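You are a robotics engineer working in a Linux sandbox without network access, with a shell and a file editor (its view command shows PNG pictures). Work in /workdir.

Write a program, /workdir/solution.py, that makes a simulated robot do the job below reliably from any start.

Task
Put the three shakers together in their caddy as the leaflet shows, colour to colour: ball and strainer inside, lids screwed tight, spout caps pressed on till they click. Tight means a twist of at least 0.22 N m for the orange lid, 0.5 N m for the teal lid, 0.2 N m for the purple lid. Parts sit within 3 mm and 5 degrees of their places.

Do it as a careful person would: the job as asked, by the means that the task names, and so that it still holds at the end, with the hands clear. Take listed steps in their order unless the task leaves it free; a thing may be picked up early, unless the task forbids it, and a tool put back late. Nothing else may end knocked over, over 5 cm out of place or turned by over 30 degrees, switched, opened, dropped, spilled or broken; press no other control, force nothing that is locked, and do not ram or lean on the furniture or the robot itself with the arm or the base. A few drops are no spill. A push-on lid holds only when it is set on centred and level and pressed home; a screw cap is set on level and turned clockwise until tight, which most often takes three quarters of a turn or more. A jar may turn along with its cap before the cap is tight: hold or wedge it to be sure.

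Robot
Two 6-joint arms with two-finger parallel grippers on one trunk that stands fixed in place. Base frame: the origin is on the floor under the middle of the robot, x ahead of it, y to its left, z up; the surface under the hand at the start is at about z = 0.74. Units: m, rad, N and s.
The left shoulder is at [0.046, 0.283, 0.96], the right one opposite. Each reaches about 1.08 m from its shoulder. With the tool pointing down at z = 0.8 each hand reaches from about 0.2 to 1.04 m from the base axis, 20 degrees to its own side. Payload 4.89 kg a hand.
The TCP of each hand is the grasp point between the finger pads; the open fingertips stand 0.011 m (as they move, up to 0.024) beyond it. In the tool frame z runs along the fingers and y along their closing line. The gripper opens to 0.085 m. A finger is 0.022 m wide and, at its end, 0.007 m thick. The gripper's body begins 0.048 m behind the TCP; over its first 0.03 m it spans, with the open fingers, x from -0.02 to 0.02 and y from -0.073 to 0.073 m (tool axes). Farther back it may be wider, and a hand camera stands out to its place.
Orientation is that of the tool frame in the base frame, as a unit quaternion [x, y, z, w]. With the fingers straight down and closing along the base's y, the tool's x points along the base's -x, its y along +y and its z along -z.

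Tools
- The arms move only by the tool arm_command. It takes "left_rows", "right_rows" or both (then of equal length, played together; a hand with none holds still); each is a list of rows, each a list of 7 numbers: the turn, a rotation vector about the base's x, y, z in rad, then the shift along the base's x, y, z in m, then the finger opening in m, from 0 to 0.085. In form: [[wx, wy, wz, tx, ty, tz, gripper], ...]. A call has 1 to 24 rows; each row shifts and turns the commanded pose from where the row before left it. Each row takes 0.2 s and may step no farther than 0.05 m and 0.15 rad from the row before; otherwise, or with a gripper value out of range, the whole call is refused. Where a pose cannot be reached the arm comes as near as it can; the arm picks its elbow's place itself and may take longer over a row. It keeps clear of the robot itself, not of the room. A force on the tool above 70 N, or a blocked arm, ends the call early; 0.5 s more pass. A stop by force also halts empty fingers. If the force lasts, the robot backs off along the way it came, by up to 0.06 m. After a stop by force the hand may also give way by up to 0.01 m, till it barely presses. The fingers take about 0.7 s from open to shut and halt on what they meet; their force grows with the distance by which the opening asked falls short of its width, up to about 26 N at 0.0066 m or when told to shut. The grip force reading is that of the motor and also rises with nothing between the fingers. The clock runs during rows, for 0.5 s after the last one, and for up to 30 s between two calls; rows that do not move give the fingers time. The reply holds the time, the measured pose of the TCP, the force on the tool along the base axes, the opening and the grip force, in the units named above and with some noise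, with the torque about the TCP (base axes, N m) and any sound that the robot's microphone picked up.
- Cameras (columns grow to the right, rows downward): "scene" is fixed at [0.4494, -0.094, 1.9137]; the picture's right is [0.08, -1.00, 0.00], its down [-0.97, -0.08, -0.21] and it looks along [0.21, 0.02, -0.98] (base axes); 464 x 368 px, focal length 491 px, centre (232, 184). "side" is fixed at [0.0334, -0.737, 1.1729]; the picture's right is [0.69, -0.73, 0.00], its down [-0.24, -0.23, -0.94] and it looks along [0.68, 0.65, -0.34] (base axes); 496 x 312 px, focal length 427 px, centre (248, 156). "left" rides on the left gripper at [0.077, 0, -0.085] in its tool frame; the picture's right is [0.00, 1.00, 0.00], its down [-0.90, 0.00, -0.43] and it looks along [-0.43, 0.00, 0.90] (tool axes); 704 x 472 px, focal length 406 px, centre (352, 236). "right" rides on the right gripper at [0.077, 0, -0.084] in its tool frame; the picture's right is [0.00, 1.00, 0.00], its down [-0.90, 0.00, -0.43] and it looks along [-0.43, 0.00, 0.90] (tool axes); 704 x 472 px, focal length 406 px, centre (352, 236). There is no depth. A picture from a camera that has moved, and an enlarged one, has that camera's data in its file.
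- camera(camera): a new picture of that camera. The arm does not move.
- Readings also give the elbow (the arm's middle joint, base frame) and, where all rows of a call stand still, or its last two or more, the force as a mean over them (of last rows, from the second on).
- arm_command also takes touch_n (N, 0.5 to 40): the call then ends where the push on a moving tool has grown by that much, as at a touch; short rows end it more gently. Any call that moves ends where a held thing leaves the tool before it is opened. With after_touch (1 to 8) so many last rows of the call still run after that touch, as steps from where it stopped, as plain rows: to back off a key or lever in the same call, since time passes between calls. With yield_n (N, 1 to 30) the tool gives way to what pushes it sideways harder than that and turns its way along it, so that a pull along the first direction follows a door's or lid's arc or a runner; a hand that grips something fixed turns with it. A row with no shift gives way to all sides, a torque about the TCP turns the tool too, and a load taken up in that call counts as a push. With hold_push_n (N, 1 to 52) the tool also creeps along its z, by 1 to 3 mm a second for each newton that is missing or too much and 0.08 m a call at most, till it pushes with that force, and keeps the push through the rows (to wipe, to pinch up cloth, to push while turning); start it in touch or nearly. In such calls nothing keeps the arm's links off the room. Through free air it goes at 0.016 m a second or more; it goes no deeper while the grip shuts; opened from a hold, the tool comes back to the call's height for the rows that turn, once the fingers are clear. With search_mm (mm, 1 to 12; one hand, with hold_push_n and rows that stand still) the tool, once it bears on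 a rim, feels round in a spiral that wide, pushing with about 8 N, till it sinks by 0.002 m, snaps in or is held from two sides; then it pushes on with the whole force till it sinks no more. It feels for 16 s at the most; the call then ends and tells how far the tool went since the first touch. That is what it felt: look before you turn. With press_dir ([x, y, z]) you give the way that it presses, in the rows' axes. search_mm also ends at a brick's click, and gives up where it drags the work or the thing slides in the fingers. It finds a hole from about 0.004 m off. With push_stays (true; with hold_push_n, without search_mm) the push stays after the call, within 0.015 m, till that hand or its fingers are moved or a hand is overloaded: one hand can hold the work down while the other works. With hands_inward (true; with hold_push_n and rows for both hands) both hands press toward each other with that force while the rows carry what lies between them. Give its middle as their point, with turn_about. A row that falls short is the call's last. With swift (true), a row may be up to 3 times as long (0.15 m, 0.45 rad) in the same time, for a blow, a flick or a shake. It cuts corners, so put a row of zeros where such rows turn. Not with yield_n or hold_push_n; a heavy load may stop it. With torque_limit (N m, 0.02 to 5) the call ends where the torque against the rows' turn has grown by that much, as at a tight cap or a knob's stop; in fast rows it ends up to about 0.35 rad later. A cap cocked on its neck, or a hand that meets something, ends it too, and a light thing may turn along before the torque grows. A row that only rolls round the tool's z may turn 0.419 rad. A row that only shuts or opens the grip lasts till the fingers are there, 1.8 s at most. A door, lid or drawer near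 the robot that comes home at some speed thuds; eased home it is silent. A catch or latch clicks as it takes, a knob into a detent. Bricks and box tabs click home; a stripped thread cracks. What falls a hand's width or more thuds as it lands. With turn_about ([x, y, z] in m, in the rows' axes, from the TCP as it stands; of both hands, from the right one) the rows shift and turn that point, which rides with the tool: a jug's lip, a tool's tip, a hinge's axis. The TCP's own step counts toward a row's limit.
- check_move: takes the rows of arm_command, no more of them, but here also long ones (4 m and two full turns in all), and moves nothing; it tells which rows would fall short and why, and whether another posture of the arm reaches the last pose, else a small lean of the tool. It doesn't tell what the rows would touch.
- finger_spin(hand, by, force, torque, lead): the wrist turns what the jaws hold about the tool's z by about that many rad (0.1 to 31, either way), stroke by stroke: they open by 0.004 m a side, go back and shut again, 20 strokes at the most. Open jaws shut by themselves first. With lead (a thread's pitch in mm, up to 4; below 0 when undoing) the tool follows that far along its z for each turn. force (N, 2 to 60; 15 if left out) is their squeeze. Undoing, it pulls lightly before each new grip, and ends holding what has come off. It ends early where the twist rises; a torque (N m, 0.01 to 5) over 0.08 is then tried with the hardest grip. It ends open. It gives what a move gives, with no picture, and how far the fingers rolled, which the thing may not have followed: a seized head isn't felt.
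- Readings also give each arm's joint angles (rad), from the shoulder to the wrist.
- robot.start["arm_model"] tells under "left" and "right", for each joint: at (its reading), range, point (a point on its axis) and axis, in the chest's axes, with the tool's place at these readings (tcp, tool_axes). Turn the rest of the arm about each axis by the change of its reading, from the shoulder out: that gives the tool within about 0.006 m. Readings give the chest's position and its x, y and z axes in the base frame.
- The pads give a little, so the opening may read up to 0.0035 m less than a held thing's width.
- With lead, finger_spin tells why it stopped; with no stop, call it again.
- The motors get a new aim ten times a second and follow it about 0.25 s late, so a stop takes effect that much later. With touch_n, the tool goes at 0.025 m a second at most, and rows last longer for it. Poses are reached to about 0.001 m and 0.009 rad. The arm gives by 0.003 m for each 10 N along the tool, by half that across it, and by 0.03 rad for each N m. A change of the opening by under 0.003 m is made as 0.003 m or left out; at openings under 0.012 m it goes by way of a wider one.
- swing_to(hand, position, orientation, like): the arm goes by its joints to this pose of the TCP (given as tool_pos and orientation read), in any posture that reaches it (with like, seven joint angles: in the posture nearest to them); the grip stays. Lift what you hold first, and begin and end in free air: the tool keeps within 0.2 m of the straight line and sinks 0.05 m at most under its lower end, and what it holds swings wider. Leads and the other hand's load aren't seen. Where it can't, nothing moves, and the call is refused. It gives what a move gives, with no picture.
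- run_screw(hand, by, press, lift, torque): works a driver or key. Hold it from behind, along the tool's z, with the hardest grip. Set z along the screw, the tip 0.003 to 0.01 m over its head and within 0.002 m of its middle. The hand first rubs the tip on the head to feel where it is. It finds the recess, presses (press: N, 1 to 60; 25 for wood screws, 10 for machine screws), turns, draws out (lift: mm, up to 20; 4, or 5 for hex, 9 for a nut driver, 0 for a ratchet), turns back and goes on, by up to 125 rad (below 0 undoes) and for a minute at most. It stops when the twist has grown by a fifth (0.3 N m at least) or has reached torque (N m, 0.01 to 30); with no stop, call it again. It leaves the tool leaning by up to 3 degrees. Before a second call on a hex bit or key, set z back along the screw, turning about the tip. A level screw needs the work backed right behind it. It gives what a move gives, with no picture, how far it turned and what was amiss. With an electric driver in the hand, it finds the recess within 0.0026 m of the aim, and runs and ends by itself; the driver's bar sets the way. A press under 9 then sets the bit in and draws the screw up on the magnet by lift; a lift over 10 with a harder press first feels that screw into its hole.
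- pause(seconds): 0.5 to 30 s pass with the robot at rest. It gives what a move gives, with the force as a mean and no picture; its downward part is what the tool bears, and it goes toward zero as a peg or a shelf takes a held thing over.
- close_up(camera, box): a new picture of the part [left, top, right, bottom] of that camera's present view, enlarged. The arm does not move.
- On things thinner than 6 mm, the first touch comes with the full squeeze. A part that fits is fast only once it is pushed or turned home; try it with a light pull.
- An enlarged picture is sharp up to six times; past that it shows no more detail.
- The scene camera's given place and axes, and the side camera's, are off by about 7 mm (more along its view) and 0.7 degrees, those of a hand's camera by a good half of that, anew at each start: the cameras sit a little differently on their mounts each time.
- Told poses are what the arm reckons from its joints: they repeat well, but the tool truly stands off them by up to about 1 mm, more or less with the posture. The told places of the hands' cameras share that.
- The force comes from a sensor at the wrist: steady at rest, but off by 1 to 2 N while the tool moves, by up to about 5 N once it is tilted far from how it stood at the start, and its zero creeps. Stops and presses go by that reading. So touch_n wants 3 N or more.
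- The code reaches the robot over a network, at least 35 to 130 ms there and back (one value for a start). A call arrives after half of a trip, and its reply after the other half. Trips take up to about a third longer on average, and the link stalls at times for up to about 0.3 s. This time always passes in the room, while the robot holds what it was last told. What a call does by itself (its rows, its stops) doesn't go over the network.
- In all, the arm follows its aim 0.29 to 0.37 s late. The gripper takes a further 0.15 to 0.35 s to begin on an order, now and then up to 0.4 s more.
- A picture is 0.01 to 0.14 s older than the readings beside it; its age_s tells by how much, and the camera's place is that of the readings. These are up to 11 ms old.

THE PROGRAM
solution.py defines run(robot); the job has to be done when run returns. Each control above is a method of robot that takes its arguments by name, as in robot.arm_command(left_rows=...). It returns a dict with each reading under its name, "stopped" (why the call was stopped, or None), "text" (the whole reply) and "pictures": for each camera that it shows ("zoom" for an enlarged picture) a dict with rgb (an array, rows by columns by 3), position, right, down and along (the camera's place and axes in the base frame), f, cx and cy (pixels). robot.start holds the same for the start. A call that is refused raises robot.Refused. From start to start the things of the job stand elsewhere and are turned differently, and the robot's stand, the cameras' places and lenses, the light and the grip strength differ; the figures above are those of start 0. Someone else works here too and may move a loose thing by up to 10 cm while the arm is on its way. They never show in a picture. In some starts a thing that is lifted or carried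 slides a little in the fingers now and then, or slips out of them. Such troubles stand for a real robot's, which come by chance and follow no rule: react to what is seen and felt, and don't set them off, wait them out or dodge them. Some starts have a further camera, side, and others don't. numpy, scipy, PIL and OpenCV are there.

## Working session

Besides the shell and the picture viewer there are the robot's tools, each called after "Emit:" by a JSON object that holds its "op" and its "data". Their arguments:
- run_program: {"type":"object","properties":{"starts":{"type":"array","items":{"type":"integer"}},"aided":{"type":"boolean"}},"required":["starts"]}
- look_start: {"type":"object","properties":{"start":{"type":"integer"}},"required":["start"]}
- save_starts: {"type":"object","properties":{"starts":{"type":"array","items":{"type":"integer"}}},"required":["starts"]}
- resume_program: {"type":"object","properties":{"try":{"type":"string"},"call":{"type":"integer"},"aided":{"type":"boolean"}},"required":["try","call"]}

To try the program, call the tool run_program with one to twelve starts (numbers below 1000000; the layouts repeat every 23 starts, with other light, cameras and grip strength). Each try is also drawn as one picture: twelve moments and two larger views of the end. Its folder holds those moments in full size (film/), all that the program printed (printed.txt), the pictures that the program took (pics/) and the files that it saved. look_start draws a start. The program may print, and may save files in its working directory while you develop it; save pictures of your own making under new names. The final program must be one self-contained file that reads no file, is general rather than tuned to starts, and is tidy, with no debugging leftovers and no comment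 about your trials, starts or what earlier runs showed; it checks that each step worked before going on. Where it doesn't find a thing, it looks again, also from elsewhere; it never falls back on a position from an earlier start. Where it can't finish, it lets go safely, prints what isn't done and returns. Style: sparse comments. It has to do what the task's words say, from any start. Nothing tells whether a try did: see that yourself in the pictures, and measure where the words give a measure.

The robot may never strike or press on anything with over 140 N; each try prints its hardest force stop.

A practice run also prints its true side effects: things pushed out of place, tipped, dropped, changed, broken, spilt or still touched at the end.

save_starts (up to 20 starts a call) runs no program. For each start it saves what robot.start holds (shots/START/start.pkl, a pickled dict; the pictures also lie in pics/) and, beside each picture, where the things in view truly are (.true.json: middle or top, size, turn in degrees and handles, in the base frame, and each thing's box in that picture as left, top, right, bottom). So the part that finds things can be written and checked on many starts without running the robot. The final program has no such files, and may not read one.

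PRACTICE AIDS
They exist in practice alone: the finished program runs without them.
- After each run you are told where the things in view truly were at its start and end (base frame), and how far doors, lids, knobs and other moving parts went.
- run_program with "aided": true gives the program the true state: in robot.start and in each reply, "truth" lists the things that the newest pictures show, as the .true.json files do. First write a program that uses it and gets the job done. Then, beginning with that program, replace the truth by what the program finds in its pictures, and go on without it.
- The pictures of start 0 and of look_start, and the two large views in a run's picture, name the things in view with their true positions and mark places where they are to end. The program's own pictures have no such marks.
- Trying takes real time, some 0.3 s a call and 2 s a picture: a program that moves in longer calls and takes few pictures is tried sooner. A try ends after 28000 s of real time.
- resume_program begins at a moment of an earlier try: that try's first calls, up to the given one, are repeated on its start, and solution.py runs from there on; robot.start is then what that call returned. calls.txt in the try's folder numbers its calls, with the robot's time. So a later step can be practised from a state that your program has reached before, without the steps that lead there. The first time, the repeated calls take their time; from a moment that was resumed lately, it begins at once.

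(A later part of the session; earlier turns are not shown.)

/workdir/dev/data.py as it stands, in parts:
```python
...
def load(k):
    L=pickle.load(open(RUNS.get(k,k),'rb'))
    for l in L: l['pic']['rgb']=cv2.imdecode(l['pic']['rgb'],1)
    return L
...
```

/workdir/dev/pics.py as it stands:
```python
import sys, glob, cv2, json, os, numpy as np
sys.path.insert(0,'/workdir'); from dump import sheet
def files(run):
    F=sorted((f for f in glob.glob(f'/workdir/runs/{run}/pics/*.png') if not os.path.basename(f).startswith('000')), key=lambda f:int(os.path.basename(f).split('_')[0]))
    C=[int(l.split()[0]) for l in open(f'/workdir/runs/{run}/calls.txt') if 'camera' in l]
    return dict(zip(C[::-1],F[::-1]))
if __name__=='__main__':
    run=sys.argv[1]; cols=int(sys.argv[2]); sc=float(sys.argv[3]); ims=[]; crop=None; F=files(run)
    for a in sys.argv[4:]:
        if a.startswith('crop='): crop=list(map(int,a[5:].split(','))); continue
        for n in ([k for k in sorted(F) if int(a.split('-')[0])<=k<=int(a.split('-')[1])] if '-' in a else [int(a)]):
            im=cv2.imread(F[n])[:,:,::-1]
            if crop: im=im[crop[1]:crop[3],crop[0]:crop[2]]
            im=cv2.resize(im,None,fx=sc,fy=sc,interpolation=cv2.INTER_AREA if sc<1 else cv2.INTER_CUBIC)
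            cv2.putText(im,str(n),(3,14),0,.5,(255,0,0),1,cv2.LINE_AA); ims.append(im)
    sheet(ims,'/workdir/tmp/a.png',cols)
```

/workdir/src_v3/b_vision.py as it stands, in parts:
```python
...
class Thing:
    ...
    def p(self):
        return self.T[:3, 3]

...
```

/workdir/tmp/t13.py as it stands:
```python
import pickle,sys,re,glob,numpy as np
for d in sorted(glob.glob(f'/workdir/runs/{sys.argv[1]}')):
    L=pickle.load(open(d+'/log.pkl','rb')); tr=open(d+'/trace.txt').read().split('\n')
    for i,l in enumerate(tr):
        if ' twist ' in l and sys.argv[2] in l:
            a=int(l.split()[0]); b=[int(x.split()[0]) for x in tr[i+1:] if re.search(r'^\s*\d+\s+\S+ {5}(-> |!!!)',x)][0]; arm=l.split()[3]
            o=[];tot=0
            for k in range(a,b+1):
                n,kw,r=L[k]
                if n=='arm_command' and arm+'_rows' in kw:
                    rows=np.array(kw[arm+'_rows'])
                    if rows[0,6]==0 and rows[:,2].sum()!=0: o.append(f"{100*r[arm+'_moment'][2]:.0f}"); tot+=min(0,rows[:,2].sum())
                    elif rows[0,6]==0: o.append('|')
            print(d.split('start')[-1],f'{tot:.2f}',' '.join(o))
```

Emit:
{"op": "run_program", "data": {"starts": [1033,1012,1013,1018,1019,1022,1023,1025,1027,1028,1030,1034]}}

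```text
start 1033: the program ran to its end; ended at 1088 s after 598 calls; force stops 0; side effects: none; picture: runs/025_start1033/film.png
truly, at the start (base frame, m): shaker caddy middle [0.645, -0.12, 0.766], turned -90.0 degrees; orange shaker cup middle [0.561, -0.054, 0.803], turned -95.0 degrees; mixing ball middle [0.496, -0.162, 0.755], turned -147.0 degrees; white strainer middle [0.469, 0.005, 0.751], turned 38.0 degrees; teal shaker cup middle [0.887, 0.119, 0.765], turned 83.0 degrees; mixing ball middle [0.557, -0.185, 0.763], turned -178.0 degrees; white strainer middle [0.954, 0.255, 0.752], turned 180.0 degrees; purple shaker cup middle [0.537, 0.156, 0.803], turned -44.0 degrees; mixing ball middle [0.757, -0.602, 0.755], turned 107.0 degrees; white strainer middle [0.712, 0.252, 0.759], turned 26.0 degrees; orange lid middle [0.504, -0.416, 0.767], turned 35.0 degrees; orange spout cap middle [0.59, -0.582, 0.749], turned -82.0 degrees; teal lid middle [0.769, -0.523, 0.77], turned -57.0 degrees; teal spout cap middle [0.37, -0.511, 0.749], turned -79.0 degrees; purple lid middle [0.743, -0.366, 0.77], turned -134.0 degrees; purple spout cap middle [0.483, -0.223, 0.749], turned 46.0 degrees
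truly, at the end (base frame, m): shaker caddy middle [0.646, -0.12, 0.766], turned -90.0 degrees; orange shaker cup middle [0.647, -0.024, 0.809], turned 163.0 degrees; mixing ball middle [0.65, -0.019, 0.773], turned 32.0 degrees; white strainer middle [0.646, -0.214, 0.867], turned -61.0 degrees; teal shaker cup middle [0.646, -0.12, 0.809], turned -105.0 degrees; mixing ball middle [0.649, -0.121, 0.773], turned 10.0 degrees; white strainer middle [0.647, -0.023, 0.867], turned 145.0 degrees; purple shaker cup middle [0.646, -0.214, 0.809], turned -157.0 degrees; mixing ball middle [0.647, -0.207, 0.773], turned 24.0 degrees; white strainer middle [0.646, -0.12, 0.867], turned -112.0 degrees; orange lid middle [0.647, -0.024, 0.874], turned 70.0 degrees; orange spout cap middle [0.647, -0.024, 0.893], turned -46.0 degrees; teal lid middle [0.646, -0.12, 0.875], turned -12.0 degrees; teal spout cap middle [0.646, -0.12, 0.893], turned -59.0 degrees; purple lid middle [0.646, -0.214, 0.874], turned -134.0 degrees; purple spout cap middle [0.646, -0.214, 0.893], turned 17.0 degrees
there is no room to grasp the teal cup
orange shaker: done, lid tight at 0.64 N m
teal shaker: done, lid tight at 0.88 N m
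purple shaker: done, lid tight at 0.69 N m
[sim 1088 s, calls 599, pictures 126, real 1426 s, cpu 101 s]

start 1012: the program ran to its end; ended at 1067 s after 583 calls; force stops 0; side effects: none; picture: runs/025_start1012/film.png
truly, at the start (base frame, m): shaker caddy middle [0.745, -0.02, 0.766], turned -90.0 degrees; orange shaker cup middle [0.482, 0.203, 0.795], turned 119.0 degrees; mixing ball middle [0.835, -0.497, 0.755], turned 114.0 degrees; white strainer middle [0.637, -0.037, 0.759], turned 31.0 degrees; teal shaker cup middle [0.786, 0.51, 0.795], turned -52.0 degrees; mixing ball middle [0.817, -0.291, 0.763], turned -113.0 degrees; white strainer middle [0.632, 0.363, 0.759], turned 97.0 degrees; purple shaker cup middle [0.795, 0.199, 0.803], turned 39.0 degrees; mixing ball middle [0.608, -0.406, 0.755], turned -179.0 degrees; white strainer middle [0.631, 0.16, 0.759], turned 94.0 degrees; orange lid middle [0.878, -0.419, 0.77], turned -23.0 degrees; orange spout cap middle [0.7, -0.436, 0.757], turned -141.0 degrees; teal lid middle [0.92, -0.329, 0.767], turned -15.0 degrees; teal spout cap middle [0.576, -0.279, 0.749], turned 180.0 degrees; purple lid middle [0.605, -0.188, 0.767], turned 39.0 degrees; purple spout cap middle [0.827, -0.029, 0.757], turned -156.0 degrees
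truly, at the end (base frame, m): shaker caddy middle [0.745, -0.021, 0.766], turned -90.0 degrees; orange shaker cup middle [0.747, 0.074, 0.809], turned -7.0 degrees; mixing ball middle [0.745, -0.028, 0.773], turned -65.0 degrees; white strainer middle [0.746, 0.074, 0.867], turned -143.0 degrees; teal shaker cup middle [0.746, -0.021, 0.809], turned 103.0 degrees; mixing ball middle [0.753, -0.115, 0.773], turned 94.0 degrees; white strainer middle [0.747, -0.116, 0.867], turned -8.0 degrees; purple shaker cup middle [0.746, -0.115, 0.809], turned -71.0 degrees; mixing ball middle [0.743, 0.07, 0.773], turned 37.0 degrees; white strainer middle [0.746, -0.022, 0.867], turned -46.0 degrees; orange lid middle [0.747, 0.074, 0.874], turned 16.0 degrees; orange spout cap middle [0.747, 0.074, 0.893], turned -142.0 degrees; teal lid middle [0.746, -0.021, 0.875], turned 100.0 degrees; teal spout cap middle [0.746, -0.021, 0.893], turned 159.0 degrees; purple lid middle [0.746, -0.115, 0.874], turned 54.0 degrees; purple spout cap middle [0.746, -0.115, 0.893], turned 82.0 degrees
the teal lid is not seen well in the hand
orange shaker: done, lid tight at 0.81 N m
teal shaker: done, lid tight at 0.91 N m
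purple shaker: done, lid tight at 0.79 N m
[sim 1067 s, calls 584, pictures 120, real 1412 s, cpu 92 s]

start 1013: the program ran to its end; ended at 1008 s after 575 calls; force stops 0; side effects: none; picture: runs/025_start1013/film.png
truly, at the start (base frame, m): shaker caddy middle [0.645, 0.03, 0.766], turned -90.0 degrees; orange shaker cup middle [0.437, 0.372, 0.766], turned 81.0 degrees; mixing ball middle [0.739, -0.368, 0.763], turned 68.0 degrees; white strainer middle [0.654, 0.302, 0.759], turned -113.0 degrees; teal shaker cup middle [0.544, 0.512, 0.795], turned 155.0 degrees; mixing ball middle [0.622, -0.427, 0.755], turned 36.0 degrees; white strainer middle [0.513, 0.198, 0.756], turned -67.0 degrees; purple shaker cup middle [0.491, 0.103, 0.795], turned 176.0 degrees; mixing ball middle [0.536, -0.153, 0.763], turned -94.0 degrees; white strainer middle [0.9, 0.34, 0.751], turned 167.0 degrees; orange lid middle [0.927, -0.314, 0.762], turned -90.0 degrees; orange spout cap middle [0.523, -0.409, 0.753], turned 160.0 degrees; teal lid middle [0.404, -0.134, 0.762], turned -174.0 degrees; teal spout cap middle [0.791, -0.329, 0.757], turned 2.0 degrees; purple lid middle [0.724, -0.22, 0.77], turned -136.0 degrees; purple spout cap middle [0.435, -0.258, 0.749], turned 158.0 degrees
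truly, at the end (base frame, m): shaker caddy middle [0.645, 0.03, 0.766], turned -90.0 degrees; orange shaker cup middle [0.647, 0.125, 0.809], turned -150.0 degrees; mixing ball middle [0.645, -0.065, 0.773], turned -79.0 degrees; white strainer middle [0.646, -0.066, 0.867], turned 106.0 degrees; teal shaker cup middle [0.647, 0.03, 0.809], turned -36.0 degrees; mixing ball middle [0.648, 0.03, 0.773], turned -53.0 degrees; white strainer middle [0.647, 0.125, 0.867], turned 172.0 degrees; purple shaker cup middle [0.647, -0.065, 0.809], turned 65.0 degrees; mixing ball middle [0.649, 0.125, 0.773], turned 92.0 degrees; white strainer middle [0.646, 0.03, 0.867], turned 26.0 degrees; orange lid middle [0.647, 0.125, 0.874], turned -92.0 degrees; orange spout cap middle [0.647, 0.125, 0.893], turned 98.0 degrees; teal lid middle [0.647, 0.03, 0.875], turned 150.0 degrees; teal spout cap middle [0.647, 0.03, 0.893], turned -8.0 degrees; purple lid middle [0.647, -0.065, 0.874], turned -125.0 degrees; purple spout cap middle [0.647, -0.065, 0.893], turned 138.0 degrees
orange shaker: done, lid tight at 0.65 N m
teal shaker: done, lid tight at 0.89 N m
purple shaker: done, lid tight at 0.68 N m
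[sim 1008 s, calls 576, pictures 121, real 1350 s, cpu 86 s]

start 1018: the program ran to its end; ended at 1152 s after 632 calls; force stops 0; side effects: none; picture: runs/025_start1018/film.png
truly, at the start (base frame, m): shaker caddy middle [0.595, -0.02, 0.766], turned -90.0 degrees; orange shaker cup middle [0.771, 0.238, 0.799], turned 9.0 degrees; mixing ball middle [0.622, -0.205, 0.763], turned -173.0 degrees; white strainer middle [0.614, 0.415, 0.758], turned -55.0 degrees; teal shaker cup middle [0.841, 0.259, 0.795], turned -65.0 degrees; mixing ball middle [0.511, -0.163, 0.763], turned -62.0 degrees; white strainer middle [0.466, 0.224, 0.757], turned 90.0 degrees; purple shaker cup middle [0.693, 0.072, 0.803], turned 83.0 degrees; mixing ball middle [0.613, -0.468, 0.755], turned -66.0 degrees; white strainer middle [0.652, 0.234, 0.759], turned -96.0 degrees; orange lid middle [0.677, -0.339, 0.77], turned -141.0 degrees; orange spout cap middle [0.43, -0.198, 0.749], turned -142.0 degrees; teal lid middle [0.804, -0.48, 0.762], turned -65.0 degrees; teal spout cap middle [0.532, -0.468, 0.753], turned 174.0 degrees; purple lid middle [0.882, -0.359, 0.762], turned 84.0 degrees; purple spout cap middle [0.754, -0.301, 0.754], turned -97.0 degrees
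truly, at the end (base frame, m): shaker caddy middle [0.596, -0.02, 0.766], turned -90.0 degrees; orange shaker cup middle [0.597, 0.075, 0.809], turned -135.0 degrees; mixing ball middle [0.6, -0.11, 0.773], turned -33.0 degrees; white strainer middle [0.597, -0.02, 0.867], turned 150.0 degrees; teal shaker cup middle [0.597, -0.019, 0.809], turned 131.0 degrees; mixing ball middle [0.594, -0.022, 0.773], turned 82.0 degrees; white strainer middle [0.597, 0.075, 0.867], turned -27.0 degrees; purple shaker cup middle [0.595, -0.115, 0.809], turned -40.0 degrees; mixing ball middle [0.599, 0.071, 0.773], turned -125.0 degrees; white strainer middle [0.596, -0.115, 0.867], turned 129.0 degrees; orange lid middle [0.597, 0.075, 0.874], turned -109.0 degrees; orange spout cap middle [0.597, 0.075, 0.893], turned -170.0 degrees; teal lid middle [0.597, -0.019, 0.875], turned -53.0 degrees; teal spout cap middle [0.597, -0.019, 0.893], turned 139.0 degrees; purple lid middle [0.595, -0.115, 0.874], turned 110.0 degrees; purple spout cap middle [0.595, -0.115, 0.893], turned -113.0 degrees
the left arm stopped in row 5 (left hand): the held thing left the tool; the commanded pose is now the measured one
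orange shaker: done, lid tight at 0.68 N m
teal shaker: done, lid tight at 0.93 N m
purple shaker: done, lid tight at 0.66 N m
[sim 1152 s, calls 633, pictures 149, real 1505 s, cpu 110 s]

start 1019: the program ran to its end; ended at 1046 s after 594 calls; force stops 0; side effects: none; picture: runs/025_start1019/film.png
truly, at the start (base frame, m): shaker caddy middle [0.582, -0.126, 0.766], turned -90.0 degrees; orange shaker cup middle [0.516, 0.385, 0.795], turned 22.0 degrees; mixing ball middle [0.769, -0.561, 0.755], turned -134.0 degrees; white strainer middle [0.872, 0.159, 0.751], turned 46.0 degrees; teal shaker cup middle [0.499, 0.061, 0.803], turned 93.0 degrees; mixing ball middle [0.543, -0.616, 0.755], turned -105.0 degrees; white strainer middle [0.466, 0.303, 0.759], turned 84.0 degrees; purple shaker cup middle [0.558, 0.162, 0.803], turned -112.0 degrees; mixing ball middle [0.659, -0.211, 0.763], turned 147.0 degrees; white strainer middle [0.451, 0.136, 0.757], turned 84.0 degrees; orange lid middle [0.608, -0.638, 0.762], turned -12.0 degrees; orange spout cap middle [0.524, -0.39, 0.757], turned -63.0 degrees; teal lid middle [0.67, -0.408, 0.77], turned -54.0 degrees; teal spout cap middle [0.477, -0.437, 0.757], turned 172.0 degrees; purple lid middle [0.488, -0.309, 0.77], turned 3.0 degrees; purple spout cap middle [0.463, -0.184, 0.757], turned 133.0 degrees
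truly, at the end (base frame, m): shaker caddy middle [0.583, -0.125, 0.766], turned -90.0 degrees; orange shaker cup middle [0.583, -0.029, 0.809], turned -120.0 degrees; mixing ball middle [0.589, -0.026, 0.773], turned 92.0 degrees; white strainer middle [0.584, -0.124, 0.867], turned -89.0 degrees; teal shaker cup middle [0.583, -0.124, 0.809], turned -46.0 degrees; mixing ball middle [0.589, -0.121, 0.773], turned 120.0 degrees; white strainer middle [0.584, -0.219, 0.867], turned -45.0 degrees; purple shaker cup middle [0.583, -0.219, 0.809], turned 127.0 degrees; mixing ball middle [0.583, -0.218, 0.773], turned -57.0 degrees; white strainer middle [0.583, -0.028, 0.867], turned -25.0 degrees; orange lid middle [0.583, -0.029, 0.874], turned 39.0 degrees; orange spout cap middle [0.583, -0.029, 0.893], turned -69.0 degrees; teal lid middle [0.583, -0.124, 0.875], turned -17.0 degrees; teal spout cap middle [0.583, -0.124, 0.893], turned 178.0 degrees; purple lid middle [0.583, -0.219, 0.874], turned 27.0 degrees; purple spout cap middle [0.583, -0.219, 0.893], turned 103.0 degrees
orange shaker: done, lid tight at 0.65 N m
teal shaker: done, lid tight at 0.92 N m
purple shaker: done, lid tight at 0.75 N m
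[sim 1046 s, calls 595, pictures 141, real 1444 s, cpu 96 s]

start 1022: the program ran to its end; ended at 1046 s after 590 calls; force stops 0; side effects: none; picture: runs/025_start1022/film.png
truly, at the start (base frame, m): shaker caddy middle [0.595, -0.17, 0.766], turned -90.0 degrees; orange shaker cup middle [0.391, -0.028, 0.766], turned 89.0 degrees; mixing ball middle [0.611, -0.489, 0.767], turned -179.0 degrees; white strainer middle [0.677, 0.137, 0.759], turned 42.0 degrees; teal shaker cup middle [0.595, 0.022, 0.803], turned 132.0 degrees; mixing ball middle [0.48, -0.201, 0.763], turned 105.0 degrees; white strainer middle [0.676, 0.266, 0.758], turned 79.0 degrees; purple shaker cup middle [0.688, -0.018, 0.803], turned 88.0 degrees; mixing ball middle [0.755, -0.613, 0.755], turned 64.0 degrees; white strainer middle [0.492, 0.133, 0.759], turned 102.0 degrees; orange lid middle [0.46, -0.374, 0.768], turned 6.0 degrees; orange spout cap middle [0.466, -0.598, 0.753], turned 75.0 degrees; teal lid middle [0.456, -0.461, 0.767], turned -80.0 degrees; teal spout cap middle [0.666, -0.257, 0.757], turned 21.0 degrees; purple lid middle [0.644, -0.624, 0.767], turned 141.0 degrees; purple spout cap middle [0.51, -0.648, 0.749], turned -176.0 degrees
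truly, at the end (base frame, m): shaker caddy middle [0.596, -0.17, 0.766], turned -90.0 degrees; orange shaker cup middle [0.597, -0.075, 0.809], turned -146.0 degrees; mixing ball middle [0.596, -0.268, 0.773], turned 45.0 degrees; white strainer middle [0.596, -0.265, 0.867], turned -64.0 degrees; teal shaker cup middle [0.596, -0.17, 0.809], turned 15.0 degrees; mixing ball middle [0.599, -0.081, 0.773], turned -73.0 degrees; white strainer middle [0.597, -0.075, 0.867], turned -68.0 degrees; purple shaker cup middle [0.596, -0.265, 0.809], turned 12.0 degrees; mixing ball middle [0.598, -0.171, 0.773], turned -71.0 degrees; white strainer middle [0.596, -0.17, 0.867], turned -19.0 degrees; orange lid middle [0.597, -0.075, 0.874], turned 1.0 degrees; orange spout cap middle [0.597, -0.075, 0.893], turned 69.0 degrees; teal lid middle [0.596, -0.17, 0.875], turned -66.0 degrees; teal spout cap middle [0.596, -0.17, 0.893], turned -117.0 degrees; purple lid middle [0.596, -0.265, 0.874], turned -164.0 degrees; purple spout cap middle [0.596, -0.265, 0.893], turned -153.0 degrees
the left arm stopped in row 5 (left hand): the held thing left the tool; the commanded pose is now the measured one
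the white strainer has moved
orange shaker: done, lid tight at 0.76 N m
teal shaker: done, lid tight at 0.89 N m
purple shaker: done, lid tight at 0.77 N m
[sim 1046 s, calls 591, pictures 128, real 1406 s, cpu 97 s]

start 1023: the program ran to its end; ended at 1155 s after 623 calls; force stops 0; side effects: none; picture: runs/025_start1023/film.png
truly, at the start (base frame, m): shaker caddy middle [0.695, -0.02, 0.766], turned -90.0 degrees; orange shaker cup middle [0.734, 0.261, 0.803], turned 83.0 degrees; mixing ball middle [0.6, -0.396, 0.763], turned -45.0 degrees; white strainer middle [0.568, 0.08, 0.757], turned 24.0 degrees; teal shaker cup middle [0.788, 0.344, 0.803], turned 93.0 degrees; mixing ball middle [0.616, -0.174, 0.763], turned 104.0 degrees; white strainer middle [0.664, 0.355, 0.759], turned -142.0 degrees; purple shaker cup middle [0.738, 0.493, 0.795], turned 176.0 degrees; mixing ball middle [0.806, -0.119, 0.763], turned 52.0 degrees; white strainer middle [0.576, 0.155, 0.759], turned 178.0 degrees; orange lid middle [0.826, -0.454, 0.768], turned -127.0 degrees; orange spout cap middle [0.61, -0.106, 0.757], turned 69.0 degrees; teal lid middle [0.788, -0.225, 0.77], turned -90.0 degrees; teal spout cap middle [0.556, -0.227, 0.753], turned 81.0 degrees; purple lid middle [0.68, -0.528, 0.762], turned -72.0 degrees; purple spout cap middle [0.448, -0.187, 0.749], turned 53.0 degrees
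truly, at the end (base frame, m): shaker caddy middle [0.696, -0.02, 0.766], turned -90.0 degrees; orange shaker cup middle [0.697, 0.076, 0.809], turned -81.0 degrees; mixing ball middle [0.703, -0.022, 0.773], turned -167.0 degrees; white strainer middle [0.697, 0.076, 0.867], turned -93.0 degrees; teal shaker cup middle [0.697, -0.02, 0.809], turned -49.0 degrees; mixing ball middle [0.701, 0.081, 0.773], turned -43.0 degrees; white strainer middle [0.696, -0.02, 0.867], turned 72.0 degrees; purple shaker cup middle [0.697, -0.115, 0.809], turned 0.0 degrees; mixing ball middle [0.697, -0.109, 0.773], turned -122.0 degrees; white strainer middle [0.697, -0.115, 0.867], turned 67.0 degrees; orange lid middle [0.697, 0.076, 0.874], turned -83.0 degrees; orange spout cap middle [0.697, 0.076, 0.893], turned 26.0 degrees; teal lid middle [0.697, -0.02, 0.874], turned -80.0 degrees; teal spout cap middle [0.697, -0.02, 0.893], turned -168.0 degrees; purple lid middle [0.697, -0.115, 0.874], turned -17.0 degrees; purple spout cap middle [0.697, -0.115, 0.893], turned 23.0 degrees
orange shaker: done, lid tight at 0.91 N m
teal shaker: done, lid tight at 0.89 N m
purple shaker: done, lid tight at 0.83 N m
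[sim 1155 s, calls 624, pictures 144, real 1461 s, cpu 100 s]

start 1025: the program ran to its end; ended at 969 s after 548 calls; force stops 0; side effects: none; picture: runs/025_start1025/film.png
truly, at the start (base frame, m): shaker caddy middle [0.595, -0.17, 0.766], turned -90.0 degrees; orange shaker cup middle [0.487, 0.255, 0.803], turned -23.0 degrees; mixing ball middle [0.684, -0.657, 0.755], turned -106.0 degrees; white strainer middle [0.582, 0.222, 0.759], turned -42.0 degrees; teal shaker cup middle [0.692, 0.307, 0.795], turned 163.0 degrees; mixing ball middle [0.687, -0.363, 0.763], turned -10.0 degrees; white strainer middle [0.483, -0.055, 0.759], turned -133.0 degrees; purple shaker cup middle [0.843, 0.172, 0.795], turned 119.0 degrees; mixing ball middle [0.55, -0.586, 0.763], turned 30.0 degrees; white strainer middle [0.655, 0.089, 0.759], turned -60.0 degrees; orange lid middle [0.471, -0.593, 0.767], turned -12.0 degrees; orange spout cap middle [0.672, -0.402, 0.757], turned 69.0 degrees; teal lid middle [0.877, -0.428, 0.762], turned -137.0 degrees; teal spout cap middle [0.496, -0.34, 0.757], turned 54.0 degrees; purple lid middle [0.502, -0.221, 0.77], turned 98.0 degrees; purple spout cap middle [0.79, -0.47, 0.749], turned -35.0 degrees
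truly, at the end (base frame, m): shaker caddy middle [0.596, -0.171, 0.766], turned -90.0 degrees; orange shaker cup middle [0.597, -0.075, 0.809], turned -146.0 degrees; mixing ball middle [0.598, -0.081, 0.773], turned 132.0 degrees; white strainer middle [0.596, -0.265, 0.867], turned -150.0 degrees; teal shaker cup middle [0.595, -0.172, 0.809], turned -15.0 degrees; mixing ball middle [0.599, -0.267, 0.773], turned 154.0 degrees; white strainer middle [0.596, -0.075, 0.867], turned 131.0 degrees; purple shaker cup middle [0.596, -0.266, 0.809], turned 22.0 degrees; mixing ball middle [0.599, -0.176, 0.773], turned -111.0 degrees; white strainer middle [0.594, -0.172, 0.867], turned 163.0 degrees; orange lid middle [0.597, -0.075, 0.874], turned 41.0 degrees; orange spout cap middle [0.597, -0.075, 0.893], turned 65.0 degrees; teal lid middle [0.595, -0.172, 0.875], turned 166.0 degrees; teal spout cap middle [0.595, -0.172, 0.893], turned 41.0 degrees; purple lid middle [0.596, -0.266, 0.874], turned 120.0 degrees; purple spout cap middle [0.596, -0.266, 0.893], turned -32.0 degrees
orange shaker: done, lid tight at 0.66 N m
teal shaker: done, lid tight at 0.90 N m
purple shaker: done, lid tight at 0.71 N m
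[sim 969 s, calls 549, pictures 115, real 1280 s, cpu 76 s]

start 1027: the program ran to its end; ended at 1025 s after 575 calls; force stops 0; side effects: none; picture: runs/025_start1027/film.png
truly, at the start (base frame, m): shaker caddy middle [0.645, -0.02, 0.766], turned -90.0 degrees; orange shaker cup middle [0.645, 0.467, 0.795], turned 100.0 degrees; mixing ball middle [0.661, -0.213, 0.763], turned 147.0 degrees; white strainer middle [0.51, 0.135, 0.756], turned -79.0 degrees; teal shaker cup middle [0.903, 0.247, 0.795], turned 43.0 degrees; mixing ball middle [0.525, -0.439, 0.763], turned 54.0 degrees; white strainer middle [0.539, 0.284, 0.759], turned -50.0 degrees; purple shaker cup middle [0.533, 0.022, 0.803], turned -89.0 degrees; mixing ball middle [0.815, -0.391, 0.755], turned -31.0 degrees; white strainer middle [0.641, 0.313, 0.759], turned -91.0 degrees; orange lid middle [0.657, -0.514, 0.762], turned 117.0 degrees; orange spout cap middle [0.738, -0.116, 0.757], turned -51.0 degrees; teal lid middle [0.58, -0.25, 0.77], turned -171.0 degrees; teal spout cap middle [0.448, -0.167, 0.749], turned 18.0 degrees; purple lid middle [0.527, -0.11, 0.77], turned 108.0 degrees; purple spout cap middle [0.87, -0.332, 0.749], turned -48.0 degrees
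truly, at the end (base frame, m): shaker caddy middle [0.646, -0.021, 0.766], turned -90.0 degrees; orange shaker cup middle [0.647, 0.074, 0.809], turned -54.0 degrees; mixing ball middle [0.647, -0.121, 0.773], turned -55.0 degrees; white strainer middle [0.646, 0.073, 0.867], turned 161.0 degrees; teal shaker cup middle [0.646, -0.022, 0.809], turned -106.0 degrees; mixing ball middle [0.649, -0.027, 0.773], turned -97.0 degrees; white strainer middle [0.645, -0.117, 0.867], turned 174.0 degrees; purple shaker cup middle [0.645, -0.116, 0.809], turned 167.0 degrees; mixing ball middle [0.648, 0.074, 0.773], turned 176.0 degrees; white strainer middle [0.645, -0.023, 0.867], turned 126.0 degrees; orange lid middle [0.647, 0.074, 0.874], turned 157.0 degrees; orange spout cap middle [0.647, 0.074, 0.893], turned -102.0 degrees; teal lid middle [0.646, -0.022, 0.875], turned -151.0 degrees; teal spout cap middle [0.646, -0.022, 0.893], turned -20.0 degrees; purple lid middle [0.645, -0.116, 0.874], turned 77.0 degrees; purple spout cap middle [0.645, -0.116, 0.893], turned -79.0 degrees
orange shaker: done, lid tight at 0.64 N m
teal shaker: done, lid tight at 0.89 N m
purple shaker: done, lid tight at 0.61 N m
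[sim 1025 s, calls 576, pictures 131, real 1366 s, cpu 93 s]

start 1028: the program ran to its end; ended at 1018 s after 558 calls; force stops 0; side effects: none; picture: runs/025_start1028/film.png
truly, at the start (base frame, m): shaker caddy middle [0.645, -0.12, 0.766], turned -90.0 degrees; orange shaker cup middle [0.664, 0.399, 0.795], turned -31.0 degrees; mixing ball middle [0.622, -0.513, 0.763], turned -94.0 degrees; white strainer middle [0.538, -0.167, 0.759], turned 110.0 degrees; teal shaker cup middle [0.873, 0.174, 0.795], turned -52.0 degrees; mixing ball middle [0.678, -0.592, 0.755], turned 80.0 degrees; white strainer middle [0.567, 0.24, 0.759], turned -6.0 degrees; purple shaker cup middle [0.64, 0.08, 0.803], turned 92.0 degrees; mixing ball middle [0.753, -0.532, 0.763], turned -139.0 degrees; white strainer middle [0.512, 0.113, 0.756], turned 89.0 degrees; orange lid middle [0.807, -0.441, 0.768], turned -97.0 degrees; orange spout cap middle [0.732, -0.405, 0.757], turned 11.0 degrees; teal lid middle [0.716, -0.464, 0.77], turned 179.0 degrees; teal spout cap middle [0.531, -0.506, 0.757], turned 76.0 degrees; purple lid middle [0.505, -0.365, 0.767], turned 53.0 degrees; purple spout cap middle [0.559, -0.094, 0.757], turned 145.0 degrees
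truly, at the end (base frame, m): shaker caddy middle [0.645, -0.121, 0.766], turned -90.0 degrees; orange shaker cup middle [0.646, -0.026, 0.809], turned -172.0 degrees; mixing ball middle [0.647, -0.221, 0.773], turned 83.0 degrees; white strainer middle [0.645, -0.027, 0.867], turned -67.0 degrees; teal shaker cup middle [0.645, -0.12, 0.809], turned 135.0 degrees; mixing ball middle [0.644, -0.027, 0.773], turned -55.0 degrees; white strainer middle [0.646, -0.215, 0.867], turned -135.0 degrees; purple shaker cup middle [0.647, -0.215, 0.809], turned -23.0 degrees; mixing ball middle [0.645, -0.122, 0.773], turned 83.0 degrees; white strainer middle [0.644, -0.12, 0.867], turned -41.0 degrees; orange lid middle [0.646, -0.026, 0.874], turned -74.0 degrees; orange spout cap middle [0.646, -0.026, 0.893], turned 10.0 degrees; teal lid middle [0.645, -0.12, 0.875], turned -180.0 degrees; teal spout cap middle [0.645, -0.12, 0.893], turned 82.0 degrees; purple lid middle [0.647, -0.215, 0.874], turned 78.0 degrees; purple spout cap middle [0.647, -0.215, 0.893], turned 111.0 degrees
the teal lid has moved
orange shaker: done, lid tight at 0.61 N m
teal shaker: done, lid tight at 0.88 N m
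purple shaker: done, lid tight at 0.90 N m
[sim 1018 s, calls 559, pictures 119, real 1342 s, cpu 85 s]

start 1030: the program ran to its end; ended at 1162 s after 660 calls; force stops 0; side effects: none; picture: runs/025_start1030/film.png
truly, at the start (base frame, m): shaker caddy middle [0.645, -0.02, 0.766], turned -90.0 degrees; orange shaker cup middle [0.445, 0.188, 0.766], turned 90.0 degrees; mixing ball middle [0.505, -0.29, 0.755], turned 135.0 degrees; white strainer middle [0.548, 0.223, 0.759], turned -93.0 degrees; teal shaker cup middle [0.874, 0.294, 0.766], turned 94.0 degrees; mixing ball middle [0.545, -0.168, 0.763], turned -2.0 degrees; white strainer middle [0.706, 0.328, 0.759], turned 159.0 degrees; purple shaker cup middle [0.743, -0.114, 0.803], turned -60.0 degrees; mixing ball middle [0.544, -0.37, 0.763], turned -150.0 degrees; white strainer middle [0.547, 0.409, 0.759], turned -126.0 degrees; orange lid middle [0.657, -0.537, 0.762], turned -43.0 degrees; orange spout cap middle [0.806, -0.272, 0.753], turned 124.0 degrees; teal lid middle [0.751, -0.408, 0.77], turned 50.0 degrees; teal spout cap middle [0.599, -0.404, 0.757], turned -62.0 degrees; purple lid middle [0.714, -0.282, 0.77], turned 97.0 degrees; purple spout cap middle [0.435, -0.441, 0.749], turned 101.0 degrees
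truly, at the end (base frame, m): shaker caddy middle [0.645, -0.02, 0.766], turned -90.0 degrees; orange shaker cup middle [0.647, 0.075, 0.809], turned -63.0 degrees; mixing ball middle [0.646, 0.072, 0.773], turned -17.0 degrees; white strainer middle [0.645, -0.114, 0.867], turned 143.0 degrees; teal shaker cup middle [0.646, -0.02, 0.809], turned -114.0 degrees; mixing ball middle [0.647, -0.116, 0.773], turned -177.0 degrees; white strainer middle [0.647, 0.074, 0.867], turned 23.0 degrees; purple shaker cup middle [0.646, -0.115, 0.809], turned 136.0 degrees; mixing ball middle [0.646, -0.026, 0.773], turned 25.0 degrees; white strainer middle [0.646, -0.021, 0.867], turned 53.0 degrees; orange lid middle [0.647, 0.075, 0.874], turned -2.0 degrees; orange spout cap middle [0.647, 0.075, 0.893], turned 111.0 degrees; teal lid middle [0.646, -0.02, 0.875], turned 26.0 degrees; teal spout cap middle [0.646, -0.02, 0.893], turned -64.0 degrees; purple lid middle [0.646, -0.115, 0.874], turned 113.0 degrees; purple spout cap middle [0.646, -0.115, 0.893], turned 106.0 degrees
the left arm stopped in row 5 (left hand): the held thing left the tool; the commanded pose is now the measured one
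the left arm stopped in row 9 (left hand): the held thing left the tool; the commanded pose is now the measured one
orange shaker: done, lid tight at 0.81 N m
teal shaker: done, lid tight at 0.78 N m
purple shaker: done, lid tight at 0.77 N m
[sim 1162 s, calls 661, pictures 143, real 1453 s, cpu 111 s]

start 1034: the program ran to its end; ended at 999 s after 552 calls; force stops 0; side effects: none; picture: runs/025_start1034/film.png
truly, at the start (base frame, m): shaker caddy middle [0.595, -0.12, 0.766], turned -90.0 degrees; orange shaker cup middle [0.814, 0.201, 0.795], turned -115.0 degrees; mixing ball middle [0.46, -0.441, 0.755], turned 116.0 degrees; white strainer middle [0.516, 0.074, 0.759], turned -177.0 degrees; teal shaker cup middle [0.691, 0.307, 0.803], turned -36.0 degrees; mixing ball middle [0.456, -0.34, 0.755], turned 28.0 degrees; white strainer middle [0.461, 0.174, 0.756], turned -12.0 degrees; purple shaker cup middle [0.506, 0.36, 0.795], turned -74.0 degrees; mixing ball middle [0.601, -0.568, 0.755], turned 103.0 degrees; white strainer middle [0.631, 0.413, 0.751], turned -96.0 degrees; orange lid middle [0.709, -0.577, 0.767], turned 98.0 degrees; orange spout cap middle [0.649, -0.347, 0.757], turned 161.0 degrees; teal lid middle [0.803, -0.42, 0.762], turned -102.0 degrees; teal spout cap middle [0.508, -0.529, 0.757], turned 35.0 degrees; purple lid middle [0.505, -0.182, 0.77], turned -81.0 degrees; purple spout cap middle [0.394, -0.215, 0.749], turned -53.0 degrees
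truly, at the end (base frame, m): shaker caddy middle [0.596, -0.12, 0.766], turned -90.0 degrees; orange shaker cup middle [0.597, -0.024, 0.809], turned 85.0 degrees; mixing ball middle [0.598, -0.127, 0.773], turned -20.0 degrees; white strainer middle [0.596, -0.025, 0.867], turned 66.0 degrees; teal shaker cup middle [0.596, -0.121, 0.809], turned -145.0 degrees; mixing ball middle [0.597, -0.029, 0.773], turned -129.0 degrees; white strainer middle [0.597, -0.121, 0.867], turned -132.0 degrees; purple shaker cup middle [0.596, -0.215, 0.809], turned 146.0 degrees; mixing ball middle [0.597, -0.214, 0.773], turned 41.0 degrees; white strainer middle [0.596, -0.214, 0.867], turned 120.0 degrees; orange lid middle [0.597, -0.024, 0.874], turned 150.0 degrees; orange spout cap middle [0.597, -0.024, 0.893], turned 154.0 degrees; teal lid middle [0.596, -0.121, 0.875], turned -67.0 degrees; teal spout cap middle [0.596, -0.121, 0.893], turned 51.0 degrees; purple lid middle [0.596, -0.215, 0.874], turned -70.0 degrees; purple spout cap middle [0.596, -0.215, 0.893], turned -83.0 degrees
the fingers missed the white strainer
orange shaker: done, lid tight at 0.60 N m
teal shaker: done, lid tight at 0.93 N m
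purple shaker: done, lid tight at 0.81 N m
[sim 999 s, calls 553, pictures 118, real 1307 s, cpu 82 s]
```

```bash
cd /workdir; cp -r src src_v4; python tmp/t13.py '025*' teal | cut -c1-330; grep -n -B12 -A14 "fingers missed" runs/025_start1034/trace.txt | cut -c1-180; grep -n -B12 -A22 "not seen well" runs/025_start1012/trace.txt | cut -c1-180
```

```text
1012 -0.68 | 21 27 37 42 52 56 58 61 64 65 48 52 64 59 64 60 59 54 46 38 38 38 48 59 67 69 71 72 76 78 78 84 85 91 43
1013 -0.40 | 20 30 36 44 49 53 61 63 65 70 73 75 78 79 83 85 89 37
1018 -0.44 | 17 24 32 42 47 51 56 59 63 69 66 71 74 71 78 81 86 85 92 40
1019 -0.39 | 23 31 39 48 55 57 64 67 70 73 75 78 81 83 87 89 95 49
1022 -0.46 | 18 28 36 41 50 52 58 62 64 68 68 74 75 76 80 80 85 85 87 90 42
1023 -0.56 | 23 30 39 45 52 58 62 66 68 70 77 65 62 65 67 60 86 37 56 60 37 34 37 90 90 54 93 66
1025 -0.58 | 19 25 35 41 48 51 59 60 65 67 71 74 77 79 81 81 84 88 86 88 69 68 65 64 66 75 82 91 40
1027 -0.43 | 20 29 37 43 50 56 59 59 64 68 68 72 74 76 79 80 82 82 88 36
1028 -0.54 | 20 29 36 43 49 53 58 65 67 71 73 76 77 76 77 67 60 60 61 67 71 76 82 83 84 89 45
1030 -0.94 | 6 6 3 7 6 6 6 6 6 4 7 8 2 7 11 22 28 37 44 51 52 62 66 67 71 69 76 79 44
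1033 -0.41 | 26 33 41 47 52 56 60 63 67 70 70 72 76 78 78 83 85 89 46
1034 -0.43 | 20 28 35 42 49 55 59 46 54 68 75 59 72 78 77 81 65 94 33
147- 165  319.1   lower left purple
148- 167  323.5        STOP stopped in row 7 (left hand): the force on the tool changed by as much as was asked; the commanded pose now li
149- 167  323.5     -> True
150- 169  326.4   confirm left purple strainer
151- 172  329.7     id 1 <white strainer [ 0.5938 -0.2162  0.8673] tilt 1.3 sh 0.77> lead 48
152- 172  329.7     -> True
153- 172  329.7   -> True
154- 172  329.7 add strainer [orange, teal]
155- 172  329.7   pick left <white strainer [0.5157 0.0742 0.7591] tilt 1.1 sh 0.95>
156- 172  329.7     study left <white strainer [0.5157 0.0742 0.7591] tilt 1.1 sh 0.95>
157- 176  336.6       id 2 <white strainer [0.5151 0.0738 0.759 ] tilt 0.7 sh 0.84> lead 105
158- 176  336.6       = <white strainer [0.5151 0.0738 0.759 ] tilt 0.7 sh 0.84>
159: 184  350.6     !!! the fingers missed the white strainer
160- 184  350.6 add strainer [orange, teal]
161- 184  350.6   pick left <white strainer [0.4598 0.1739 0.7557] tilt 13.9 sh 0.94>
162- 184  350.6     study left <white strainer [0.4598 0.1739 0.7557] tilt 13.9 sh 0.94>
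163- 187  356.7       forget <white strainer [0.5153 0.0738 0.759 ] tilt 0.0 sh 0.84>
164- 189  361.3       id 2 <white strainer [0.4598 0.1738 0.7554] tilt 14.1 sh 0.90> lead 95
165- 189  361.3       = <white strainer [0.4598 0.1738 0.7554] tilt 14.1 sh 0.90>
166- 195  372.1     forget <white strainer [0.4598 0.1738 0.7555] tilt 14.1 sh 0.90>
167- 196  373.9   aim left teal
168- 198  378.4     examine left view
169- 198  378.4       -> <white strainer [ 0.6299 -0.1205  0.9047] tilt 0.9 sh 0.71>
170- 198  378.4     track view teal <white strainer [ 0.6299 -0.1205  0.9047] tilt 0.9 sh 0.71>
171- 198  378.4       -> True
172- 198  378.4     -> True
173- 198  378.4   lower left teal
235- 256  499.9   confirm right purple lid
236- 259  503.7     id 1 <purple lid [ 0.7452 -0.1141  0.8819] tilt 0.1 sh 0.76> lead 31
237- 259  503.7     -> True
238- 259  503.7   -> True
239- 259  503.7 add lid [teal]
240- 259  503.7   pick right <teal lid [ 0.9217 -0.3285  0.767 ] tilt 9.1 sh 0.85>
241- 259  503.7     study right <teal lid [ 0.9217 -0.3285  0.767 ] tilt 9.1 sh 0.85>
242- 263  513.0       id 2 <teal lid [ 0.9213 -0.3284  0.7673] tilt 9.2 sh 0.81> lead 76
243- 263  513.0       = <teal lid [ 0.9213 -0.3284  0.7673] tilt 9.2 sh 0.81>
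244- 269  525.3     forget <teal lid [ 0.9215 -0.3282  0.7672] tilt 9.1 sh 0.81>
245- 270  527.1   aim right teal
246- 272  531.2     examine right view
247: 272  531.2       !!! the teal lid is not seen well in the hand
248- 274  533.9 set_down right
249- 278  545.5      STOP stopped in row 3 (right hand): the force on the tool changed by as much as was asked; the commanded pose now l
250- 280  548.3 add lid [teal]
251- 280  548.3   pick right <teal lid [ 0.5532 -0.0206  0.7809] tilt 0.0 sh 0.00>
252- 280  548.3     study right <teal lid [ 0.5532 -0.0206  0.7809] tilt 0.0 sh 0.00>
253- 285  558.7       id 2 <teal lid [ 0.5517 -0.0194  0.7628] tilt 0.1 sh 0.80> lead 35
254- 285  558.7       = <teal lid [ 0.5517 -0.0194  0.7628] tilt 0.1 sh 0.80>
255- 291  571.5     forget <teal lid [ 0.5514 -0.0193  0.7628] tilt 0.0 sh 0.80>
256- 292  573.2   aim right teal
257- 294  577.1     examine right view
258- 294  577.1       -> <teal lid [ 0.7753 -0.036   0.9194] tilt 0.6 sh 0.77>
259- 294  577.1     track view teal <teal lid [ 0.7753 -0.036   0.9194] tilt 0.6 sh 0.77>
260- 294  577.1       -> True
261- 294  577.1     -> True
262- 294  577.1   lower right teal
263- 296  581.5        STOP stopped in row 7 (right hand): the force on the tool changed by as much as was asked; the commanded pose now l
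264- 296  581.5     -> True
265- 298  584.8   confirm right teal lid
266- 301  589.1     id 1 <teal lid [ 0.747  -0.0198  0.8821] tilt 0.3 sh 0.67> lead 22
267- 301  589.1     -> True
268- 301  589.1   -> True
269- 301  589.1 tighten orange
```

```bash
cd /workdir && grep -n "strainer" runs/025_start1034/trace.txt | sed -n 20,60p | cut -c1-170 | grep -i "pick\|forget"; python dev/pics.py 025_start1034 3 0.66 176-189; cp tmp/a.png tmp/b.png; python dev/pics.py 025_start1012 3 0.66 263-272; python - <<'EOF'
import cv2,numpy as np
a,b=cv2.imread('/workdir/tmp/a.png'),cv2.imread('/workdir/tmp/b.png')
w=max(a.shape[1],b.shape[1]); p=lambda x:np.pad(x,((0,0),(0,w-x.shape[1]),(0,0)))
cv2.imwrite('/workdir/tmp/a.png',np.vstack([p(b),p(a)]))
EOF
```

```text
161: 184  350.6   pick left <white strainer [0.4598 0.1739 0.7557] tilt 13.9 sh 0.94>
163: 187  356.7       forget <white strainer [0.5153 0.0738 0.759 ] tilt 0.0 sh 0.84>
166: 195  372.1     forget <white strainer [0.4598 0.1738 0.7555] tilt 14.1 sh 0.90>
181: 205  389.3   pick left <white strainer [0.5666 0.0809 0.7586] tilt 0.5 sh 0.80>
185: 215  406.8     forget <white strainer [0.5663 0.0813 0.7593] tilt 0.0 sh 0.87>
```

View /workdir/tmp/a.png

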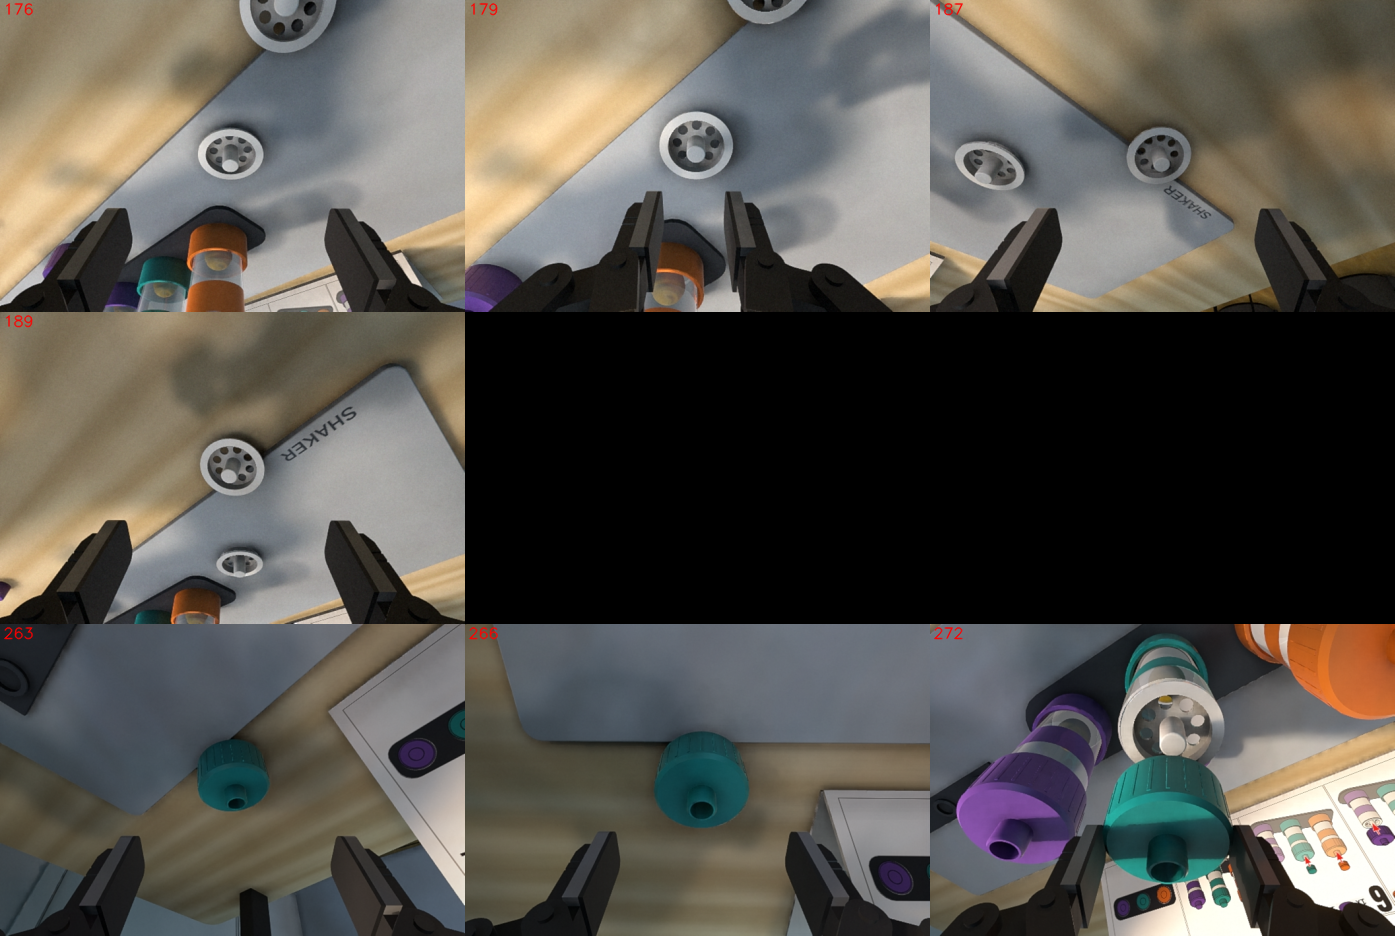

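```bash
cd /workdir && nproc; ls shots/0 shots/0/pics; python - <<'EOF'
import json,glob,numpy as np
rows=[]
for s in range(23):
    T={}
    for f in glob.glob(f'/workdir/shots/{s}/pics/*.true.json'):
        d=json.load(open(f)); d=d if isinstance(d,list) else d.get('things',d)
        for t in d: T[(t['name'],tuple(np.round(t.get('centre',t.get('top')),2)))]=t
    if s==0: print(list(T.values())[0]); print({k[0] for k in T})
    c=[t for t in T.values() if 'caddy' in t['name']][0]
    print(s,c['centre'],c.get('turn'),end=' | ')
    for t in T.values():
        if 'centre' in t and 'caddy' not in t['name']: rows.append((t['name'].split()[-1],*np.subtract(t['centre'],c['centre'])[:2],*t['centre'][:2],t.get('tilt',0),s))
print()
for k in sorted({r[0] for r in rows}):
    a=np.array([r[1:] for r in rows if r[0]==k]); print(k,len(a),'rel x',a[:,0].min().round(3),a[:,0].max().round(3),'rel y',a[:,1].min().round(3),a[:,1].max().round(3),'abs',a[:,2].min(),a[:,2].max(),a[:,3].min(),a[:,3].max(),'tilts',sorted(a[a[:,4]>20,4].round()))
import matplotlib
EOF
```

```text
2
shots/0:
pics
start.pkl

shots/0/pics:
000_left.json
000_left.png
000_left.true.json
000_right.json
000_right.png
000_right.true.json
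000_scene.json
000_scene.png
000_scene.true.json
000_side.json
000_side.png
000_side.true.json
{'name': 'shaker caddy', 'centre': [0.745, -0.02, 0.766], 'size': [0.28, 0.084, 0.036], 'yaw': -90.0, 'tilt': 0, 'foot_top_z': [0.748, 0.784], 'box': [0, 185, 254, 264]}
{'teal lid', 'purple lid', 'orange spout cap', 'mixing ball', 'white strainer', 'orange shaker cup', 'purple spout cap', 'orange lid', 'teal spout cap', 'teal shaker cup', 'shaker caddy', 'purple shaker cup'}
0 [0.745, -0.02, 0.766] None | 1 [0.645, 0.03, 0.766] None | 2 [0.584, -0.152, 0.766] None | 3 [0.645, -0.07, 0.766] None | 4 [0.595, -0.07, 0.766] None | 5 [0.695, 0.03, 0.766] None | 6 [0.595, -0.02, 0.766] None | 7 [0.582, -0.126, 0.766] None | 8 [0.638, -0.121, 0.766] None | 9 [0.595, 0.03, 0.766] None | 10 [0.595, -0.17, 0.766] None | 11 [0.695, -0.02, 0.766] None | 12 [0.645, -0.07, 0.766] None | 13 [0.595, -0.17, 0.766] None | 14 [0.595, -0.12, 0.766] None | 15 [0.645, -0.02, 0.766] None | 16 [0.645, -0.12, 0.766] None | 17 [0.595, -0.07, 0.766] None | 18 [0.645, -0.02, 0.766] None | 19 [0.695, -0.12, 0.766] None | 20 [0.595, -0.17, 0.766] None | 21 [0.645, -0.12, 0.766] None | 22 [0.595, -0.12, 0.766] None | 
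ball 69 rel x -0.155 0.187 rel y -0.49 0.038 abs 0.44 0.839 -0.657 0.06 tilts [np.float64(28.0), np.float64(37.0), np.float64(67.0), np.float64(70.0), np.float64(101.0), np.float64(138.0)]
cap 69 rel x -0.275 0.256 rel y -0.481 0.106 abs 0.349 0.894 -0.648 0.036 tilts [np.float64(22.0), np.float64(22.0), np.float64(23.0), np.float64(23.0), np.float64(23.0), np.float64(23.0), np.float64(25.0), np.float64(26.0), np.float64(28.0), np.float64(28.0), np.float64(90.0), np.float64(90.0)]
cup 69 rel x -0.263 0.258 rel y -0.094 0.53 abs 0.391 0.903 -0.124 0.536 tilts [np.float64(89.0), np.float64(89.0), np.float64(89.0), np.float64(89.0), np.float64(89.0), np.float64(89.0), np.float64(89.0), np.float64(89.0), np.float64(89.0)]
lid 69 rel x -0.26 0.287 rel y -0.516 -0.045 abs 0.385 0.927 -0.661 -0.074 tilts []
strainer 69 rel x -0.264 0.309 rel y -0.047 0.533 abs 0.331 0.954 -0.181 0.45 tilts [np.float64(21.0), np.float64(22.0), np.float64(149.0)]Traceback (most recent call last):
  File "<stdin>", line 16, in <module>
ModuleNotFoundError: No module named 'matplotlib'
```

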